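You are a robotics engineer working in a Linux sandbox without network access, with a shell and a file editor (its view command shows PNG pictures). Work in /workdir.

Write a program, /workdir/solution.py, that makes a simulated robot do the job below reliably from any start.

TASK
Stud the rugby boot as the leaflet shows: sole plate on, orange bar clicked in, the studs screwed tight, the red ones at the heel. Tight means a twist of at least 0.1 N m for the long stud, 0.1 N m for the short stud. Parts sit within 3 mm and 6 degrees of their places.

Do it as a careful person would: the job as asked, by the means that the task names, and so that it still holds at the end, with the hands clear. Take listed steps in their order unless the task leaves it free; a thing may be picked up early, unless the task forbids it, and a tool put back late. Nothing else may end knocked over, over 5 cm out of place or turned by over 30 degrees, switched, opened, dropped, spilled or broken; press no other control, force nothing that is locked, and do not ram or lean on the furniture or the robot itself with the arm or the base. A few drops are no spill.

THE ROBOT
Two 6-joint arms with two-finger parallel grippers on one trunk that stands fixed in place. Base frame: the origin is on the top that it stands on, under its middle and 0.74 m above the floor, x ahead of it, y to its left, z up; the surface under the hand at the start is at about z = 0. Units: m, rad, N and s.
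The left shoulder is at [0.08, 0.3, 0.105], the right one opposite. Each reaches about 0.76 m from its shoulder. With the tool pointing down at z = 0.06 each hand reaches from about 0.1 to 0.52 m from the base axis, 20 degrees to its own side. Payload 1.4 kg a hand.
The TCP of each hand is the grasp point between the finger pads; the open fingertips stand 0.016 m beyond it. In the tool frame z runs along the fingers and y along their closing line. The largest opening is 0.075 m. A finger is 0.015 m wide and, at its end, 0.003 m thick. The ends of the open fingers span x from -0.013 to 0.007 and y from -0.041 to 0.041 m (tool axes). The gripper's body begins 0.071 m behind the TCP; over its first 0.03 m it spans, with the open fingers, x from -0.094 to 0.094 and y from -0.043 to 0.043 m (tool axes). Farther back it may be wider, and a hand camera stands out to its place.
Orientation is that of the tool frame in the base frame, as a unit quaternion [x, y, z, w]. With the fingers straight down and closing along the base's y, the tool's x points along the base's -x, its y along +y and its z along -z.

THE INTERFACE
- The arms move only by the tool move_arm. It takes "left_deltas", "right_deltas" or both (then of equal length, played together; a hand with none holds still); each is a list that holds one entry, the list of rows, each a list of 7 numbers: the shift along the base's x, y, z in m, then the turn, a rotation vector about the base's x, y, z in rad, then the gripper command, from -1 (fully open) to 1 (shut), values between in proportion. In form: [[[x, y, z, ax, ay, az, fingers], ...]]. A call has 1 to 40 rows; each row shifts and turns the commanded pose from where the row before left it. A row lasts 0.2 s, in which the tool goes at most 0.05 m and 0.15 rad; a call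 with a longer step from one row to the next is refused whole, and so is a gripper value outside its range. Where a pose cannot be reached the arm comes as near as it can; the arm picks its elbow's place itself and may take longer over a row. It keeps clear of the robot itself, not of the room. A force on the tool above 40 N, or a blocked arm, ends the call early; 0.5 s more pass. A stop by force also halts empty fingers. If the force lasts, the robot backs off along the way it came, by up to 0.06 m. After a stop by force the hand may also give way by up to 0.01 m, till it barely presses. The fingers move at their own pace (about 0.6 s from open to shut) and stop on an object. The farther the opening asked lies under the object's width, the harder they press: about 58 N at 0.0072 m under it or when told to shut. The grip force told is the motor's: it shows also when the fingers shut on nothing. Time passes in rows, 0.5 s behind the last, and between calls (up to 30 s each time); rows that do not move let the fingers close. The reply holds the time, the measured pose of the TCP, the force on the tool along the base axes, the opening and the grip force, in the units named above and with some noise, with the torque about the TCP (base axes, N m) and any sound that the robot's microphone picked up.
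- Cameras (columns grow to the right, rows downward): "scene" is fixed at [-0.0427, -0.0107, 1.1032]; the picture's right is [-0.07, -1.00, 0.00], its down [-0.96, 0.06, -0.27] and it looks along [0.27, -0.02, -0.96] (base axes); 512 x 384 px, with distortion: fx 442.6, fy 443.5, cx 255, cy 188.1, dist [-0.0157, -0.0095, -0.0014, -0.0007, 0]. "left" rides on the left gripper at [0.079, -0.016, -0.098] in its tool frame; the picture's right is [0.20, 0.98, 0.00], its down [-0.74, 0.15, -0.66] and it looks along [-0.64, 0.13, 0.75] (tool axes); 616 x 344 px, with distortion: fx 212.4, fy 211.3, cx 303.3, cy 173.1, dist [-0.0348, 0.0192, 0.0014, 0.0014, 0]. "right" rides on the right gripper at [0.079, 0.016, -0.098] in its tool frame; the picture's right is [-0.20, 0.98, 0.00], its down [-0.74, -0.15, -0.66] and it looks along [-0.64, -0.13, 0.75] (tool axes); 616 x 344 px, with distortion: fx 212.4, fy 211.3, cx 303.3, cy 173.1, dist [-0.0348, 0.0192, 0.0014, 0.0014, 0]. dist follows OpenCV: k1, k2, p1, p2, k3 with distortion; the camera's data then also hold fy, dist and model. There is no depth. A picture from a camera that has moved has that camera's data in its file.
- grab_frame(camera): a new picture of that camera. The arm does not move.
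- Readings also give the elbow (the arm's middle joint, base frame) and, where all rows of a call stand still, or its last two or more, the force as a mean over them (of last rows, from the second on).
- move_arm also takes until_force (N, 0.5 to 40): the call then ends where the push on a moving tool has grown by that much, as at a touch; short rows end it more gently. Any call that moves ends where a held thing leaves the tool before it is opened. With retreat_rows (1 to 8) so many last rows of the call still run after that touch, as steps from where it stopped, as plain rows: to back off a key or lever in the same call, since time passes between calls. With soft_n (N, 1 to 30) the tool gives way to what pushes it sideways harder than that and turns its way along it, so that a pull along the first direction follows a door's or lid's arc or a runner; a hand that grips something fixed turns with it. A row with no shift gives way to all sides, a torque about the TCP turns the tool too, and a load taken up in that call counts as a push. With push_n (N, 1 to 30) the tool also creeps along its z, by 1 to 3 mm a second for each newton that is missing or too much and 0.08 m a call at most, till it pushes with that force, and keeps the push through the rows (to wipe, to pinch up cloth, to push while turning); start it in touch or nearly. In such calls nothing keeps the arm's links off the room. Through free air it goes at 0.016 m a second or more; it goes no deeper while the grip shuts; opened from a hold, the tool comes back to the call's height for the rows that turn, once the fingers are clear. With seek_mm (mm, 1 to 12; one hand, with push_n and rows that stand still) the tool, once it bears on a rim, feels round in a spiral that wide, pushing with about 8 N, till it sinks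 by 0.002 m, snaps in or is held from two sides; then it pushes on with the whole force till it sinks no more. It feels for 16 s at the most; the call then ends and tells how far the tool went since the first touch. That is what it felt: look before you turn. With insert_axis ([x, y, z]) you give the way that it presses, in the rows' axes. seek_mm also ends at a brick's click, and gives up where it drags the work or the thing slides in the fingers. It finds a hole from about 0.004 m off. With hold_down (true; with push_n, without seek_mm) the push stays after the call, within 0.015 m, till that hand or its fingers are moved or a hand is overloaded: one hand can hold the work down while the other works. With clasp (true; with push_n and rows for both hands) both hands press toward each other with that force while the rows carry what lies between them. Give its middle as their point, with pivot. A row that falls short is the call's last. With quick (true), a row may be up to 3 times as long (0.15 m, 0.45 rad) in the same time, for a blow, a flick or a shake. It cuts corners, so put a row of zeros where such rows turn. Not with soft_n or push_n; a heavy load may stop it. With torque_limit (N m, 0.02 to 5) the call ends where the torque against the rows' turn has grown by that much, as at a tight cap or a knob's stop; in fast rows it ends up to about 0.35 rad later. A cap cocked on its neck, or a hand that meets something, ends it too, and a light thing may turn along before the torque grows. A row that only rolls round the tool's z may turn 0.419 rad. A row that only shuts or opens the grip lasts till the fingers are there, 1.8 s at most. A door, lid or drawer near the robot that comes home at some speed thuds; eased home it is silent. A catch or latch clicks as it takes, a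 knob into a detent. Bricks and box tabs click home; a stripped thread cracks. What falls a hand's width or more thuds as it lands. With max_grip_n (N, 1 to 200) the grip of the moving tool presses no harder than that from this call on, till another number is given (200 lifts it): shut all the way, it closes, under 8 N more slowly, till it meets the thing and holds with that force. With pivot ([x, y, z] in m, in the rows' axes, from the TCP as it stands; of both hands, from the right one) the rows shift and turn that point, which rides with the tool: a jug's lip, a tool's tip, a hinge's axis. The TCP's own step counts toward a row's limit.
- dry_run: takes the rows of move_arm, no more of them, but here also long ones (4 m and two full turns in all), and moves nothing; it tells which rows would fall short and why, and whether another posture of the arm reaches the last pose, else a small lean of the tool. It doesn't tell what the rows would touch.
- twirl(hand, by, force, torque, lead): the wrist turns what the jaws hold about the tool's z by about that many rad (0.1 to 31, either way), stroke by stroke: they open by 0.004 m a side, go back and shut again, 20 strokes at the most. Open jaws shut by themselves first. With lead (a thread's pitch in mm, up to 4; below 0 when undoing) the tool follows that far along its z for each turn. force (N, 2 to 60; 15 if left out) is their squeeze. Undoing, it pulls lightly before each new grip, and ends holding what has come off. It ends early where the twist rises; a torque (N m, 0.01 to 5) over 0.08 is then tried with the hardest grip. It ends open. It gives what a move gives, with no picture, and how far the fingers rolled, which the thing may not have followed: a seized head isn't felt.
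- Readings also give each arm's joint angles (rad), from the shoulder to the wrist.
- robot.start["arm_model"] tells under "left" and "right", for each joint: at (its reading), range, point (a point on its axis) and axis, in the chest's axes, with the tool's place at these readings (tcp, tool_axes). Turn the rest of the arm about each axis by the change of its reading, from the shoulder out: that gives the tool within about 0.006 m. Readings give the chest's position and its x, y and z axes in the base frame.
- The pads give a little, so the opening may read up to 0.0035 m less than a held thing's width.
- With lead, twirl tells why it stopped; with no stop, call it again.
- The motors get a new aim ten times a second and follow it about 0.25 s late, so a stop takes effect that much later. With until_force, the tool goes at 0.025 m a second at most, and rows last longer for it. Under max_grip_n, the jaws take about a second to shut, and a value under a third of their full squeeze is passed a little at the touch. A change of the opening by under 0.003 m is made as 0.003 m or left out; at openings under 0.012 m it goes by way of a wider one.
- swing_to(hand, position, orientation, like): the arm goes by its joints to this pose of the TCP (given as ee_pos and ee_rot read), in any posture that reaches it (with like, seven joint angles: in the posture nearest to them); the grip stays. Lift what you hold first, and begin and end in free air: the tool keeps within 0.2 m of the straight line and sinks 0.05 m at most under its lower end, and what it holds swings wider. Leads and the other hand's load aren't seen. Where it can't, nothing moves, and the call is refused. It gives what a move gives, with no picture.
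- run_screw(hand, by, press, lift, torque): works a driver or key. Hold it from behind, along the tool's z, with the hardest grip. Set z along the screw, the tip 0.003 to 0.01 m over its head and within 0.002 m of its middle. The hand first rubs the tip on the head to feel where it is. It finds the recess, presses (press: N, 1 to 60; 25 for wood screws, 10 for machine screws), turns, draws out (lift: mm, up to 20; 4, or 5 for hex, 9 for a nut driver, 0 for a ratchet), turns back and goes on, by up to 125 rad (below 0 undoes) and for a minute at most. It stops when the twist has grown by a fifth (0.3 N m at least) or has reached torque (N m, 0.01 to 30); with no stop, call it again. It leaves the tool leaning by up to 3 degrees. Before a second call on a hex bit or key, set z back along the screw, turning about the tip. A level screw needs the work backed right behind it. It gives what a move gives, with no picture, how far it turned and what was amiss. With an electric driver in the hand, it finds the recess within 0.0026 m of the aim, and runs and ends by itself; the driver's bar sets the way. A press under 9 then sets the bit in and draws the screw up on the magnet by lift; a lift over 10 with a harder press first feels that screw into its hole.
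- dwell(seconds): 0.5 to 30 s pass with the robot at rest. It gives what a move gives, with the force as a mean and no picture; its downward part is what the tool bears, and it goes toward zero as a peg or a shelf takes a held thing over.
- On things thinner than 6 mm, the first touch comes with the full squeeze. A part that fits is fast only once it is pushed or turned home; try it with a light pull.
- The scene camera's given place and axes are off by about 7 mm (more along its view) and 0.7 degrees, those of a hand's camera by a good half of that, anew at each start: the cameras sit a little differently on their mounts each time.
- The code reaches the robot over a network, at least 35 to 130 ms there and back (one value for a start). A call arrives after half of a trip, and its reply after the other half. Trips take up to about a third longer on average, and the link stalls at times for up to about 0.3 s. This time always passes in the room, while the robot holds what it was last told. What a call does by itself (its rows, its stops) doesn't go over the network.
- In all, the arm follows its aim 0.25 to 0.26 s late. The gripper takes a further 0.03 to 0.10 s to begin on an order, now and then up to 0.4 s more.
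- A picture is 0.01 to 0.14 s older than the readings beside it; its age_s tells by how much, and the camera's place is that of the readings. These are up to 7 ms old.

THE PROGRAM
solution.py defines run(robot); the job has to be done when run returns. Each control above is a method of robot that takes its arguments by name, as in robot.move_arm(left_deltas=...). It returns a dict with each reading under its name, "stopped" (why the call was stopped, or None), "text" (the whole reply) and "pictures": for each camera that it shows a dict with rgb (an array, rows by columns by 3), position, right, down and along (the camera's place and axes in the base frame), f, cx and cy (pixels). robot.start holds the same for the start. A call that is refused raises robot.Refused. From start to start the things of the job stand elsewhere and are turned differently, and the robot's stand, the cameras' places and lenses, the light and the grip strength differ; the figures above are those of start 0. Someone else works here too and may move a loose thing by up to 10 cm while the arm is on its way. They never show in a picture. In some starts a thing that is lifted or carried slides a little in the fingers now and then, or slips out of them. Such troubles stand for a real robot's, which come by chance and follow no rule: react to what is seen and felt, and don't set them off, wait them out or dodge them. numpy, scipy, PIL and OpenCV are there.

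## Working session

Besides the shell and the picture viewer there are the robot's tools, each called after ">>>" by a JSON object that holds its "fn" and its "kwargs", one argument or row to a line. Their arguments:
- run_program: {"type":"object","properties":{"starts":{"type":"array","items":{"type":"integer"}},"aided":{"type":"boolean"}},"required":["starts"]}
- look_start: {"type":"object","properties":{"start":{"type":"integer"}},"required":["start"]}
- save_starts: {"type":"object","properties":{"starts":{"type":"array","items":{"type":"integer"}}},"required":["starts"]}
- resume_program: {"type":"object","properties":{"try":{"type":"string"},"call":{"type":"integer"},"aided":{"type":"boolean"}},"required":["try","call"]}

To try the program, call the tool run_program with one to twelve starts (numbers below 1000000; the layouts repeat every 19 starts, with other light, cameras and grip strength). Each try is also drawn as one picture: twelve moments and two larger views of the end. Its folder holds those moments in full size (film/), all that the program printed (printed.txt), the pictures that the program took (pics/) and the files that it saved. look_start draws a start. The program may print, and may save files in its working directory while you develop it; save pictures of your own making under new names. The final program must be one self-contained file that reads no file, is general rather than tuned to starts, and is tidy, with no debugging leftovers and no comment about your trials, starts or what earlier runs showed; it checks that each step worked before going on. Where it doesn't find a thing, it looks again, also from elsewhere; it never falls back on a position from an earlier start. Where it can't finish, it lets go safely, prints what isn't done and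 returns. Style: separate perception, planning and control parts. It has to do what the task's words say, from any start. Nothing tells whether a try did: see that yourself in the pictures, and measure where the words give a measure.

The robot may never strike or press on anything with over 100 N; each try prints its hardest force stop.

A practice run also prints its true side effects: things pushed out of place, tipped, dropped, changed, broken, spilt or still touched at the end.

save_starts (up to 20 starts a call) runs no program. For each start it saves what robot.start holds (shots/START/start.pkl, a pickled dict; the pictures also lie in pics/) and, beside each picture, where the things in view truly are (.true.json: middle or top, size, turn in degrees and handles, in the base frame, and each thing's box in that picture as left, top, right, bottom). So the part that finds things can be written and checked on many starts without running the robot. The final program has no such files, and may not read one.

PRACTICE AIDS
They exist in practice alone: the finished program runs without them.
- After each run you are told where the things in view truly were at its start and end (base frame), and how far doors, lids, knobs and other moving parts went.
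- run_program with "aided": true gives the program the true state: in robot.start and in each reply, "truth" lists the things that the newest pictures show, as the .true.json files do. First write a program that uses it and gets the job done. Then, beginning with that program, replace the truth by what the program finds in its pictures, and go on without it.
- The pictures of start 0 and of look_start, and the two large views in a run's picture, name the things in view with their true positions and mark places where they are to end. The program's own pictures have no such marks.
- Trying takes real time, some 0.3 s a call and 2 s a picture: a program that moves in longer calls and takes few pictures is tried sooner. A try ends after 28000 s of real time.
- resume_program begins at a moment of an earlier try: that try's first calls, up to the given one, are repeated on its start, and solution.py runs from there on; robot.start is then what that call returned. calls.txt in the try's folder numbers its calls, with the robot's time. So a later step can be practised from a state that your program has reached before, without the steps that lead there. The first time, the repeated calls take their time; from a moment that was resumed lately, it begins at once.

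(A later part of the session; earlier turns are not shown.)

>>> {"fn": "run_program", "kwargs": {
  "starts": [0,3,10,1],
  "aided": true
}}

```text
start 0: the program ran to its end; ended at 129 s after 57 calls; force stops 0; side effects: none; picture: runs/029_start0/film.png
truly, at the start (base frame, m): sole plate middle [0.509, 0.336, 0.015], turned -9.0 degrees; torsion bar middle [0.256, 0.108, 0.007], turned 61.0 degrees; long stud middle [0.43, -0.173, 0.009], turned 2.0 degrees; long stud middle [0.293, -0.332, 0.022], turned -90.0 degrees; short stud middle [0.152, -0.091, 0.009], turned -133.0 degrees; short stud middle [0.154, -0.168, 0.009], turned -71.0 degrees; short stud middle [0.428, -0.287, 0.009], turned 61.0 degrees; short stud middle [0.482, -0.372, 0.009], turned -43.0 degrees; stud holder middle [0.32, -0.28, 0.008], turned -90.0 degrees; sole plate rest middle [0.51, 0.34, 0.006], turned -9.0 degrees; leaflet middle [0.616, -0.069, 0.133], turned -104.0 degrees
truly, at the end (base frame, m): sole plate middle [0.368, 0.0, 0.144], turned -89.0 degrees; torsion bar middle [0.256, 0.108, 0.007], turned 61.0 degrees; long stud middle [0.43, -0.173, 0.009], turned 2.0 degrees; long stud middle [0.293, -0.332, 0.022], turned -90.0 degrees; short stud middle [0.152, -0.091, 0.009], turned -133.0 degrees; short stud middle [0.154, -0.168, 0.009], turned -71.0 degrees; short stud middle [0.428, -0.287, 0.009], turned 61.0 degrees; short stud middle [0.482, -0.372, 0.009], turned -43.0 degrees; leaflet middle [0.616, -0.069, 0.133], turned -104.0 degrees; stud holder middle [0.32, -0.28, 0.008], turned -90.0 degrees; sole plate rest middle [0.51, 0.34, 0.006], turned -9.0 degrees
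Traceback (most recent call last):
  File "solution.py", line 2015, in run
    try: work(robot)
         ~~~~^^^^^^^
  File "solution.py", line 2019, in work
    job=Job(robot); robot.tag='survey'; job.survey(); robot.tag='boot'; job.study_boot(); job.fit_plate(); job.fit_bar()
                                                                                          ~~~~~~~~~~~~~^^
  File "solution.py", line 1868, in fit_plate
    raise Trouble("the plate has not dropped over the inserts")
<run_path>.Trouble: the plate has not dropped over the inserts

start 3: the program ran to its end; ended at 163 s after 77 calls; force stops 0; side effects: none; picture: runs/029_start3/film.png
truly, at the start (base frame, m): sole plate middle [0.325, 0.363, 0.015], turned -4.0 degrees; torsion bar middle [0.275, 0.244, 0.007], turned 114.0 degrees; long stud middle [0.41, -0.227, 0.022], turned -98.0 degrees; long stud middle [0.223, -0.198, 0.009], turned 78.0 degrees; short stud middle [0.117, 0.033, 0.009], turned -153.0 degrees; short stud middle [0.224, -0.136, 0.009], turned -124.0 degrees; short stud middle [0.402, -0.279, 0.02], turned -98.0 degrees; short stud middle [0.394, -0.33, 0.02], turned -98.0 degrees; stud holder middle [0.375, -0.275, 0.008], turned -98.0 degrees; sole plate rest middle [0.325, 0.366, 0.006], turned -4.0 degrees; leaflet middle [0.674, 0.044, 0.133], turned -93.0 degrees
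truly, at the end (base frame, m): sole plate middle [0.366, 0.05, 0.14], turned -90.0 degrees; torsion bar middle [0.368, 0.092, 0.148], turned 91.0 degrees; long stud middle [0.41, -0.227, 0.022], turned -98.0 degrees; long stud middle [0.223, -0.198, 0.009], turned 78.0 degrees; short stud middle [0.117, 0.033, 0.009], turned -153.0 degrees; short stud middle [0.224, -0.136, 0.009], turned -124.0 degrees; short stud middle [0.402, -0.279, 0.02], turned -98.0 degrees; short stud middle [0.394, -0.33, 0.02], turned -98.0 degrees; leaflet middle [0.674, 0.044, 0.133], turned -93.0 degrees; sole plate rest middle [0.325, 0.366, 0.006], turned -4.0 degrees; stud holder middle [0.375, -0.275, 0.008], turned -98.0 degrees
  arm.rise(HOVER, 0.01)
    ~~~~~~~~^^^^^^^^^^^^^
  File "solution.py", line 1584, in rise
    return self.line(shifted(self.tool, height * Z), step, **options)
           ~~~~~~~~~^^^^^^^^^^^^^^^^^^^^^^^^^^^^^^^^^^^^^^^^^^^^^^^^^
  File "solution.py", line 1581, in line
    return self.follow(between(self.tool, T, step, spot), **options)
           ~~~~~~~~~~~^^^^^^^^^^^^^^^^^^^^^^^^^^^^^^^^^^^^^^^^^^^^^^
  File "solution.py", line 1578, in follow
    return self.drive(self.joints(poses), **options)
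           ~~~~~~~~~~^^^^^^^^^^^^^^^^^^^^^^^^^^^^^^^
  File "solution.py", line 1551, in drive
    raise Trouble("the arm does not reach there")
<run_path>.Trouble: the arm does not reach there

start 10: the program ran to its end; ended at 183 s after 93 calls; force stops 0; side effects: boot bar is still touched; picture: runs/029_start10/film.png
truly, at the start (base frame, m): sole plate middle [0.418, 0.365, 0.015], turned 28.0 degrees; long stud middle [0.252, -0.069, 0.009], turned 122.0 degrees; long stud middle [0.415, -0.436, 0.009], turned 85.0 degrees; short stud middle [0.2, -0.111, 0.009], turned -66.0 degrees; short stud middle [0.156, -0.198, 0.009], turned -120.0 degrees; short stud middle [0.347, -0.28, 0.02], turned -90.0 degrees; short stud middle [0.494, -0.345, 0.009], turned 71.0 degrees; sole plate rest middle [0.417, 0.368, 0.006], turned 28.0 degrees; stud holder middle [0.32, -0.28, 0.008], turned -90.0 degrees; leaflet middle [0.651, -0.037, 0.133], turned -78.0 degrees
truly, at the end (base frame, m): sole plate middle [0.367, 0.0, 0.14], turned -90.0 degrees; torsion bar middle [0.369, 0.037, 0.145], turned -89.0 degrees; long stud middle [0.252, -0.069, 0.009], turned 122.0 degrees; long stud middle [0.415, -0.436, 0.009], turned 85.0 degrees; short stud middle [0.2, -0.111, 0.009], turned -66.0 degrees; short stud middle [0.156, -0.198, 0.009], turned -120.0 degrees; short stud middle [0.347, -0.28, 0.02], turned -90.0 degrees; short stud middle [0.494, -0.345, 0.009], turned 71.0 degrees; leaflet middle [0.651, -0.037, 0.133], turned -78.0 degrees; stud holder middle [0.32, -0.28, 0.008], turned -90.0 degrees; sole plate rest middle [0.417, 0.368, 0.006], turned 28.0 degrees
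n fit_bar
    arm.rise(HOVER)
    ~~~~~~~~^^^^^^^
  File "solution.py", line 1584, in rise
    return self.line(shifted(self.tool, height * Z), step, **options)
           ~~~~~~~~~^^^^^^^^^^^^^^^^^^^^^^^^^^^^^^^^^^^^^^^^^^^^^^^^^
  File "solution.py", line 1581, in line
    return self.follow(between(self.tool, T, step, spot), **options)
           ~~~~~~~~~~~^^^^^^^^^^^^^^^^^^^^^^^^^^^^^^^^^^^^^^^^^^^^^^
  File "solution.py", line 1578, in follow
    return self.drive(self.joints(poses), **options)
           ~~~~~~~~~~^^^^^^^^^^^^^^^^^^^^^^^^^^^^^^^
  File "solution.py", line 1551, in drive
    raise Trouble("the arm does not reach there")
<run_path>.Trouble: the arm does not reach there

start 1: the program ran to its end; ended at 226 s after 110 calls; force stops 0; side effects: none; picture: runs/029_start1/film.png
truly, at the start (base frame, m): sole plate middle [0.278, 0.266, 0.015], turned -19.0 degrees; torsion bar middle [0.206, 0.14, 0.007], turned 169.0 degrees; long stud middle [0.354, -0.204, 0.022], turned -77.0 degrees; long stud middle [0.179, -0.407, 0.009], turned -18.0 degrees; short stud middle [0.114, -0.123, 0.009], turned 41.0 degrees; short stud middle [0.199, -0.309, 0.009], turned 114.0 degrees; short stud middle [0.365, -0.255, 0.02], turned -77.0 degrees; short stud middle [0.397, -0.384, 0.009], turned -26.0 degrees; stud holder middle [0.339, -0.261, 0.008], turned -77.0 degrees; sole plate rest middle [0.279, 0.269, 0.006], turned -19.0 degrees; leaflet middle [0.631, 0.027, 0.133], turned -78.0 degrees
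truly, at the end (base frame, m): sole plate middle [0.367, 0.0, 0.14], turned -90.0 degrees; torsion bar middle [0.37, 0.037, 0.145], turned -90.0 degrees; long stud middle [0.354, -0.204, 0.022], turned -77.0 degrees; long stud middle [0.179, -0.407, 0.009], turned -18.0 degrees; short stud middle [0.114, -0.123, 0.009], turned 41.0 degrees; short stud middle [0.199, -0.309, 0.009], turned 114.0 degrees; short stud middle [0.365, -0.255, 0.02], turned -77.0 degrees; short stud middle [0.397, -0.384, 0.009], turned -26.0 degrees; leaflet middle [0.631, 0.027, 0.133], turned -78.0 degrees; sole plate rest middle [0.279, 0.269, 0.006], turned -19.0 degrees; stud holder middle [0.339, -0.261, 0.008], turned -77.0 degrees
Traceback (most recent call last):
  File "solution.py", line 2015, in run
    try: work(robot)
         ~~~~^^^^^^^
  File "solution.py", line 2019, in work
    job=Job(robot); robot.tag='survey'; job.survey(); robot.tag='boot'; job.study_boot(); job.fit_plate(); job.fit_bar()
                                                                                                           ~~~~~~~~~~~^^
  File "solution.py", line 1891, in fit_bar
    raise Trouble("the bar has not clicked in")
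<run_path>.Trouble: the bar has not clicked in
```

```bash
cd /workdir; python tmp/n.py 029_start0 | tail -n +5 | awk '!/stroke: (.|1.|2.) /' | cut -c1-170 | head -90
```

```text
106 in hand: plate T[-33.7, 1.1, 33.5][-150.0, 0.0, -0.0] None T[366.4, 46.3, 204.2][150.5, 0.2, -89.8]  || [368, 5, 185] y-88 t6
114 hover: 0.7 [0.1,-0.6,-0.0]  || [366, 2, 147] y-89 t1
116 lowered: [1.2,-1.5,3.4] [3.0,3.3,3.4,3.8]  || [368, 0, 144] y-89 t1
119 wiggled: [2.1,-0.2,4.0] [4.0,3.7,4.4,4.0]  || [368, 0, 145] y-89 t1
122 wiggled: [2.2,0.2,4.2] [4.3,3.8,4.5,4.0]  || [368, 0, 145] y-89 t2
126 wiggled: [1.7,0.1,4.2] [4.3,3.9,4.5,4.1]  || [368, 0, 145] y-89 t1
129 plate off: [0.9,1.5,3.2,-2.9,-28.6,13.4] [0.1,0.2,4.2,4.3,5.9,6.0]  || [368, 0, 144] y-89 t2
```

```bash
cd /workdir; ls; cat parts.txt; wc -l parts/*.py dev/*.py 2>/dev/null
```

```text
dev
mk
mkx
parts.txt
pics
runs
shots
solution.py
start0
tmp
dev/p0_geom.py dev/p1_plan.py dev/p2_calib.py dev/p3_vision.py dev/p4_parts.py dev/p4b_spots.py dev/p5_map.py dev/p7_scene.py dev/p9_grips.py dev/p6_arm.py dev/p8_job.py
     5 dev/cal0.py
    38 dev/dbg.py
    28 dev/e1.py
    20 dev/e2.py
    44 dev/e3.py
    29 dev/e3run.py
    30 dev/kin.py
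    36 dev/lib0.py
   169 dev/p0_geom.py
   184 dev/p1_plan.py
    62 dev/p2_calib.py
   293 dev/p3_vision.py
    84 dev/p4_parts.py
   137 dev/p4b_spots.py
    75 dev/p5_map.py
   208 dev/p6_arm.py
   220 dev/p7_scene.py
   312 dev/p8_job.py
   235 dev/p9_grips.py
    14 dev/x1.py
     6 dev/x10.py
    35 dev/x11.py
    32 dev/x12.py
    17 dev/x2.py
    12 dev/x3.py
    15 dev/x4.py
     5 dev/x5.py
    16 dev/x6.py
     9 dev/x7.py
    10 dev/x8.py
    16 dev/x9.py
    86 dev/x_arm.py
    25 dev/y1.py
     3 dev/y2.py
     5 dev/y3.py
  2515 total
```

```bash
cd /workdir; cat dev/p0_geom.py dev/p1_plan.py dev/p2_calib.py
```

```text
import copy
import itertools
from dataclasses import dataclass

import cv2
import numpy as np
from scipy.spatial import ConvexHull
from scipy.spatial.transform import Rotation

# ======================================================================================
# Geometry
# ======================================================================================

X, Y, Z = np.eye(3)
HANDS = ("left", "right")


def rot(vector):
    return Rotation.from_rotvec(vector).as_matrix()


def rotvec(matrix):
    return Rotation.from_matrix(matrix).as_rotvec()


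def pose(position=(0, 0, 0), rotation=np.eye(3)):
    T = np.eye(4)
    T[:3, :3], T[:3, 3] = rotation, position
    return T


def twist(vector):
    """The pose made of a shift (first three numbers) and a rotation vector (last three)."""
    return pose(vector[:3], rot(vector[3:6]))


def untwist(T):
    return np.concatenate([T[..., :3, 3], rotvec(T[..., :3, :3])], axis=-1)


def flat_pose(x, y, yaw, z=0.0):
    return pose((x, y, z), rot(yaw * Z))


def inv(T):
    return np.linalg.inv(T)


def apply(T, points):
    return np.asarray(points, float) @ T[:3, :3].T + T[:3, 3]


def shifted(T, shift):
    return pose(T[:3, 3] + shift, T[:3, :3])


def turned(T, vector, centre):
    R = rot(vector)
    return pose(centre + R @ (T[:3, 3] - centre), R @ T[:3, :3])


def heading(vector):
    return float(np.arctan2(vector[1], vector[0]))


def direction(angle):
    return np.array([np.cos(angle), np.sin(angle), 0.0])


def wrap(angle, period=2 * np.pi):
    return (angle + period / 2) % period - period / 2


def norm(vector):
    return np.linalg.norm(vector, axis=-1)


def tool_axes(yaw, lean=0.0):
    """Tool pointing down with its camera facing `yaw`; a positive lean lowers the camera."""
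    return rot(yaw * Z) @ rot(-lean * Y) @ np.diag([-1.0, 1.0, -1.0])


def spin(axis, angles):
    """Rotation matrices about one base axis (0, 1 or 2) for an array of angles."""
    i, j = (axis + 1) % 3, (axis + 2) % 3
    R = np.zeros(np.shape(angles) + (3, 3))
    R[..., axis, axis] = 1
    R[..., i, i] = R[..., j, j] = np.cos(angles)
    R[..., j, i] = np.sin(angles)
    R[..., i, j] = -np.sin(angles)
    return R


class Chain:
    """One arm as its motors see it. Joint vectors are yaw, three pitches, wrist swing, roll."""

    JOINTS = [0, 1, 3, 4, 5, 6]
    TOOL_DOWN = np.diag([-1.0, 1.0, -1.0])

    def __init__(self, model, chest):
        at = np.array(model["at"])[self.JOINTS]
        point = np.array(model["point"])[self.JOINTS] + chest
        axis = np.array(model["axis"])[self.JOINTS]
        side = np.sign(axis[0, 2])
        self.sign = np.array([side, 1, 1, 1, -side, -side])
        self.zero = np.array([0, 0, 0, 0, np.pi / 2, 0])
        ends = (np.array(model["range"])[self.JOINTS].T - self.zero) * self.sign
        self.low, self.high = ends.min(0), ends.max(0)
        self.base = np.array([point[0, 0], point[0, 1], point[1, 2]])
        wrist = point[4] + axis[4] * np.dot(point[5] - point[4], axis[4])
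        self.shoulder = norm(point[1, :2] - point[0, :2])
        self.upper, self.fore, self.neck = norm(np.diff([*point[1:4], wrist], axis=0))
        self.crank = np.arccos((point[3, 2] - point[2, 2]) / self.fore) - at[1] - at[2]
        self.tcp = np.array(model["tool_axes"]) @ (np.array(model["tcp"]) + chest - wrist) * [1, 0, 1]

    def frames(self, q):
        """Joint points (shoulder, elbow, neck, wrist), the neck's axes and the tool's pose."""
        q = np.asarray(q, float)
        yaw = spin(2, q[..., 0])
        out, pitch = yaw[..., 0], np.cumsum(q[..., 1:4], axis=-1) + [0, self.crank, 0]
        points = [self.base + self.shoulder * out]
        for k, length in enumerate((self.upper, self.fore, self.neck)):
            angle = pitch[..., k, None]
            points.append(points[-1] + length * (np.sin(angle) * out + np.cos(angle) * Z))
        neck = yaw @ spin(1, pitch[..., 2] - np.pi)
        T = np.zeros(q.shape[:-1] + (4, 4))
        T[..., :3, :3] = neck @ spin(0, q[..., 4]) @ spin(2, q[..., 5]) @ self.TOOL_DOWN
        T[..., :3, 3] = points[-1] + T[..., :3, :3] @ self.tcp
        T[..., 3, 3] = 1
        return np.stack(points, axis=-2), neck, T

    def forward(self, q):
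        return self.frames(q)[2]

    def inverse(self, T):
        """Elbow-up joints for tool poses; NaN where the arm is too short."""
        T = np.asarray(T, float)
        wrist = T[..., :3, 3] - T[..., :3, :3] @ self.tcp - self.base
        yaw = np.arctan2(wrist[..., 1], wrist[..., 0])
        R = spin(2, -yaw) @ T[..., :3, :3] @ self.TOOL_DOWN
        swing = -np.arcsin(np.clip(R[..., 1, 2], -1, 1))
        pitch = np.arctan2(R[..., 0, 2], R[..., 2, 2]) + np.pi
        roll = np.arctan2(R[..., 1, 0], R[..., 1, 1])
        r = np.hypot(wrist[..., 0], wrist[..., 1]) - self.shoulder - self.neck * np.sin(pitch)
        h = wrist[..., 2] - self.neck * np.cos(pitch)
        with np.errstate(invalid="ignore"):
            bend = np.arccos((r * r + h * h - self.upper ** 2 - self.fore ** 2) / (2 * self.upper * self.fore))
        lift = np.arctan2(r, h) - np.arctan2(self.fore * np.sin(bend), self.upper + self.fore * np.cos(bend))
        elbow = bend - self.crank
        return np.stack([yaw, lift, elbow, pitch - lift - elbow, swing, roll], axis=-1)

    def slack(self, q):
        """How far (rad) joint vectors stay from the joints' ends and from the stretched elbow."""
        q = np.asarray(q, float)
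        room = np.minimum(np.minimum(q - self.low, self.high - q).min(-1), q[..., 2] + self.crank - 0.15)
        return np.nan_to_num(room, nan=-1.0)

    def axes(self, q):
        """Each joint's axis and a point on it, with the tool's pose."""
        points, neck, T = self.frames(q)
        across = neck[..., 1]
        axis = np.stack([np.broadcast_to(Z, across.shape), across, across, across, neck[..., 0], -T[..., :3, 2]], -2)
        foot = np.broadcast_to(self.base, across.shape)[..., None, :]
        return axis, np.concatenate([foot, points, points[..., 3:, :]], axis=-2), T

    def jacobian(self, q):
        axis, point, T = self.axes(q)
        return np.vstack([np.cross(axis, T[:3, 3] - point).T, axis.T])

# ======================================================================================
# Planning: room model and paths
# ======================================================================================

FULL_OPENING = 0.075
PINCH = np.array([-0.001, 0, 0.009])      # where the fingertips hold a small thing
TIP_CORNERS = np.array([(0.005, 0, 0.0168), (-0.0073, 0, 0.0118)])
# Balls (x, y, z, radius) in the tool frame; a finger's y counts from its pad.
FINGER_BALLS = np.array([
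    (0.004, 0.0015, 0.014, 0.002), (-0.005, 0.0015, 0.0105, 0.002), (0.003, 0.002, 0.003, 0.004),
    (-0.011, 0.002, 0.003, 0.004), (-0.020, 0.003, -0.005, 0.005), (0.002, 0.004, -0.010, 0.006),
    (-0.031, 0.004, -0.016, 0.006), (-0.001, 0.007, -0.025, 0.008), (-0.044, 0.006, -0.029, 0.008),
    (-0.003, 0.010, -0.045, 0.012), (-0.064, 0.009, -0.046, 0.010), (-0.092, 0.011, -0.062, 0.012),
    (-0.020, 0.008, -0.032, 0.011), (-0.035, 0.011, -0.052, 0.014)])
BODY_BALLS = np.array(
    [(x, y, -0.073, 0.016) for x in (-0.088, -0.06, -0.03, -0.004) for y in (-0.034, 0, 0.034)]
    + [(-0.044, 0, z, 0.035) for z in (-0.105, -0.14, -0.175)] + [(-0.09, 0, -0.098, 0.02)])


class Box:
    def __init__(self, T, low, high):
        low, high = np.array(low, float), np.array(high, float)
        self.T, self.half = T @ pose((low + high) / 2), (high - low) / 2

    def distance(self, points):
        d = np.abs((points - self.T[:3, 3]) @ self.T[:3, :3]) - self.half
        return norm(np.maximum(d, 0)) + np.minimum(d.max(-1), 0)


class Balls:
    def __init__(self, centres, radii):
        self.centres, self.radii = np.reshape(centres, (-1, 3)), np.asarray(radii, float)

    def distance(self, points):
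        flat = points.reshape(-1, 3)
        square = (flat ** 2).sum(1)[:, None] - 2 * flat @ self.centres.T + (self.centres ** 2).sum(1)
        return (np.sqrt(np.maximum(square, 0)) - self.radii).min(1).reshape(points.shape[:-1])


class Shape:
    """The arm as a set of balls, with its fingers at some opening and with what it carries."""

    def __init__(self, calibration, opening, load=()):
        self.calibration, self.chain, lens = calibration, calibration.chain, calibration.lens()[:3, 3]
        finger = FINGER_BALLS + (0, opening / 2, 0, 0)
        camera = [(lens[0] + 0.008, 1.1 * lens[1], lens[2] - 0.012, 0.018),
                  (0.05, 0.7 * lens[1], -0.117, 0.012), (0.02, 0.4 * lens[1], -0.12, 0.012)]
        self.tool = np.vstack([finger, finger * (1, -1, 1, 1), camera, BODY_BALLS, np.reshape(load, (-1, 4))])
        self.radii = np.r_[self.tool[:, 3], [0.04] * 3, [0.04] * 6, [0.045] * 5]
        self.margins = np.r_[0.001 + 0.06 * norm(self.tool[:, :3] - PINCH), [0.015] * 14]
        self.hand = len(self.tool) + 3

    def balls(self, q):
        points, neck, T = self.chain.frames(q + self.calibration.bend(q, 0, self.calibration.values))
        shoulder, elbow, knuckle, wrist = (points[:, k, None] for k in range(4))
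        tool = self.tool[:, :3] @ T[:, :3, :3].transpose(0, 2, 1) + T[:, None, :3, 3]
        motor = wrist + np.array([0.035, 0.07])[:, None] * neck[:, None, :, 0]
        up = np.cross(knuckle - elbow, neck[:, None, :, 1]) / self.chain.fore
        share = np.linspace(0, 1, 6)[:, None]
        fore = elbow + share * (knuckle - elbow) + 0.055 * np.minimum(4 * share, 1 - share) * up
        upper = shoulder + share[1:] * (elbow - shoulder)
        return apply(twist(self.calibration.values[4]), np.concatenate([tool, motor, knuckle, fore, upper], axis=1))

    def gaps(self, q, obstacles):
        """For each joint vector, each ball's gap to the table, the obstacles and the arm's own shoulder."""
        q = np.atleast_2d(q)
        balls = self.balls(q)
        gap = np.min([balls[..., 2]] + [obstacle.distance(balls) for obstacle in obstacles], axis=0)
        hand, foot = balls[:, :self.hand], self.chain.base * (1, 1, 0)
        elbow = self.chain.frames(q)[0][:, 1, None]
        for a, b in ((foot, self.chain.base), (self.chain.base, elbow)):
            share = np.clip(((hand - a) * (b - a)).sum(-1) / ((b - a) ** 2).sum(-1), 0, 1)
            gap[:, :self.hand] = np.minimum(gap[:, :self.hand], norm(hand - a - share[..., None] * (b - a)) - 0.055)
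        return gap - self.radii

    def clearance(self, q, obstacles):
        return self.gaps(q, obstacles).min(1)

    def ease(self, tools, obstacles, rises=(0, 0.04)):
        """How freely the arm takes these poses and those above them: not at all at 0, with room to spare at 1."""
        q = np.array([self.calibration.motors(pose(rise * Z) @ tools) for rise in rises])
        ease = np.minimum(self.chain.slack(q).min(0) / 0.1, 1.5)
        for level in q:
            hopeful = np.flatnonzero(ease > 0)
            for first in range(0, len(hopeful), 200):
                some = hopeful[first:first + 200]
                ease[some] = np.minimum(ease[some], (self.gaps(level[some], obstacles) / self.margins).min(1))
        return ease


JOINT_WEIGHT = np.array([0.4, 0.4, 0.35, 0.25, 0.17, 0.1])      # tool travel (m) for one rad


def joint_line(a, b, step=0.012):
    count = max(1, int(np.ceil(norm((b - a) * JOINT_WEIGHT) / step)))
    return a + (b - a) * np.arange(1, count + 1)[:, None] / count


def find_path(shape, start, goal, obstacles, margin=0.02):
    """Corner points of a free joint path (RRT-Connect, then shortened), or None."""
    chain, rng = shape.chain, np.random.default_rng(0)
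    ends = np.array([start, goal])
    room = shape.clearance(ends, obstacles) - 0.002

    def free(a, b):
        line = joint_line(a, b)
        needed = (room + 0.25 * norm((line[:, None] - ends) * JOINT_WEIGHT)).min(1)
        ok = shape.clearance(line, obstacles) >= np.minimum(needed, margin)
        return len(line) if ok.all() else int(np.argmin(ok)), line

    def joined(a, b):
        count, line = free(a, b)
        return count == len(line)

    def grow(tree, target):
        near = int(np.argmin(norm((np.array([q for q, _ in tree]) - target) * JOINT_WEIGHT)))
        count, line = free(tree[near][0], target)
        if count:
            tree.append((line[count - 1] if count == len(line) else line[(count - 1) * 2 // 3], near))
        return count > 0, count == len(line)

    def branch(tree):
        nodes, k = [], len(tree) - 1
        while k is not None:
            nodes.append(tree[k][0])
            k = tree[k][1]
        return nodes

    if joined(start, goal):
        return [goal]
    trees = [[(start, None)], [(goal, None)]]
    for attempt in range(1200):
        spread = np.array([0.2, 0.4, 0.4, 0.4, 0.3, 0.3]) * min(0.5 + attempt / 100, 2)
        sample = start + rng.random() * (goal - start) + rng.normal(size=6) * spread - [0, 0.15, 0.15, 0, 0, 0]
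        sample = np.clip(sample, np.maximum(chain.low + 0.04, [-9, -0.9, 0.45, -9, -1.2, -9]),
                         np.minimum(chain.high - 0.04, [9, 9, 9, 9, 1.2, 9]))
        first, second = trees[attempt % 2], trees[1 - attempt % 2]
        if grow(first, sample)[0] and grow(second, first[-1][0])[1]:
            path = branch(trees[0])[::-1] + branch(trees[1])[1:]
            break
    else:
        return None
    for _ in range(40):
        if len(path) < 3:
            break
        i, j = np.sort(rng.choice(len(path) - 1, 2, replace=False))
        a, b = (path[k] + rng.random() * (path[k + 1] - path[k]) for k in (i, j))
        if joined(a, b):
            path = path[:i + 1] + [a, b] + path[j + 1:]
    corners, k = [], 0
    while k < len(path) - 1:
        k = next((j for j in range(len(path) - 1, k + 1, -1) if joined(path[k], path[j])), k + 1)
        corners.append(path[k])
    return corners


def paced(chain, corners, step):
    """Points along a joint path, a row apart; they come closer at its ends and corners."""
    path = []
    for a, b in zip(corners, corners[1:]):
        T = chain.forward(a + (b - a) * np.linspace(0, 1, 9)[:, None])
        moves = untwist(inv(T[:-1]) @ T[1:])
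        rows = 8 * max(norm(moves[:, :3]).max(), norm(moves[:, 3:]).max() * min(0.27, step / 0.1)) / step
        pace = np.r_[0.5, np.ones(max(int(np.ceil(rows - 1.25)), 0)), 0.5, 0.25]
        path += list(a + (b - a) * (np.cumsum(pace) / pace.sum())[:, None])


def at(point, rotation, spot=PINCH):
    """The tool's pose with this rotation that brings `spot` (tool frame) to a point."""
    return pose(np.asarray(point) - rotation @ spot, rotation)


def pinching(point, rotation):
    """The tool's pose with the fingertips reaching down to a point and their pinch straight above it."""
    T = at(point, rotation)
    return shifted(T, (point[2] - apply(T, TIP_CORNERS)[:, 2].min()) * Z)


def between(A, B, step, spot=PINCH):
    """Tool poses from A to B that take `spot` along a straight line."""
    a, b, turn = apply(A, spot), apply(B, spot), rotvec(B[:3, :3] @ A[:3, :3].T)
    count = int(max(1, np.ceil(norm(b - a) / step), np.ceil(norm(turn) / min(6 * step, 0.13))))
    return np.array([at(a + (b - a) * s, rot(turn * s) @ A[:3, :3], spot) for s in np.arange(1, count + 1) / count])

class Calibration:
    """Where an arm's tool and camera truly are, given its motors' readings.

    The rows of `values` are the joints' offsets, their sag for each N m, their backlash, the twist of
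    the camera on its mount and the twist of the arm's foot.
    """

    SPREAD = 0.001 * np.array([[7, 5, 5, 30, 25, 50], [0.01, 0.3, 0.4, 3, 5, 0.3], [0.7] * 6,
                               [3, 2.5, 4.5, 4.5, 4.5, 7], [7, 3, 2, 3.5, 4.5, 3]])
    USUAL = 0.001 * np.array([[0, 5, 3, 0, 0, 0], [0, 0.55, 0.7, 6, 23, 0], [-3.3, -0.8, 0, -0.5, -0.3, -0.7],
                              [0] * 6, [4.5, 0, -1.5, 0, -16, 0]])
    MASSES = np.array([1.4, 1.0, 0.45, 0.4, 0.6])

    def __init__(self, chain, mount):
        self.chain, self.mount, self.values = chain, mount, self.USUAL.copy()

    def weight(self, q):
        """The torque that the arm's own weight puts on each joint."""
        axis, point, T = self.chain.axes(q)
        hand = T[..., :3, 3] + T[..., :3, :3] @ (-0.044, 0, -0.09)
        centres = np.stack([point[..., 1:3, :].mean(-2), point[..., 2:4, :].mean(-2),
                            point[..., 4, :] + 0.04 * axis[..., 4, :], point[..., 4, :], hand], axis=-2)
        borne = np.triu(np.ones((6, 6)))[:, 1:] * self.MASSES
        lever = borne @ centres - borne.sum(1)[:, None] * point
        return (np.cross(lever, -9.81 * Z) * axis).sum(-1)

    def bend(self, q, lag, values):
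        return values[0] + values[1] * self.weight(q) + values[2] * lag

    def tool(self, q, lag, values=None):
        values = self.values if values is None else values
        return twist(values[4]) @ self.chain.forward(q + self.bend(q, lag, values))

    def lens(self, values=None):
        """The camera's pose in the tool frame."""
        return self.mount @ twist((self.values if values is None else values)[3])

    def camera(self, q, lag, values=None):
        return self.tool(q, lag, values) @ self.lens(values)

    def motors(self, T, lag=0.0):
        """The readings at which the tool truly has these poses."""
        true = self.chain.inverse(inv(twist(self.values[4])) @ T)
        return true - self.bend(true - self.bend(true, lag, self.values), lag, self.values)


class FixedCamera:
    """Where the scene camera truly is; `values` is its twist from the place that is told."""

    SPREAD = np.array([[0.005, 0.005, 0.012, 0.01, 0.01, 0.01]])
    USUAL = np.zeros((1, 6))

    def __init__(self, picture):
        axes = np.array([picture["right"], picture["down"], picture["along"]]).T
        self.told, self.values = pose(picture["position"], rot(rotvec(axes))), self.USUAL.copy()

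    def lens(self, values=None):
        return self.told @ twist((self.values if values is None else values)[0])

    def camera(self, q, lag, values=None):
        return self.lens(values)
```

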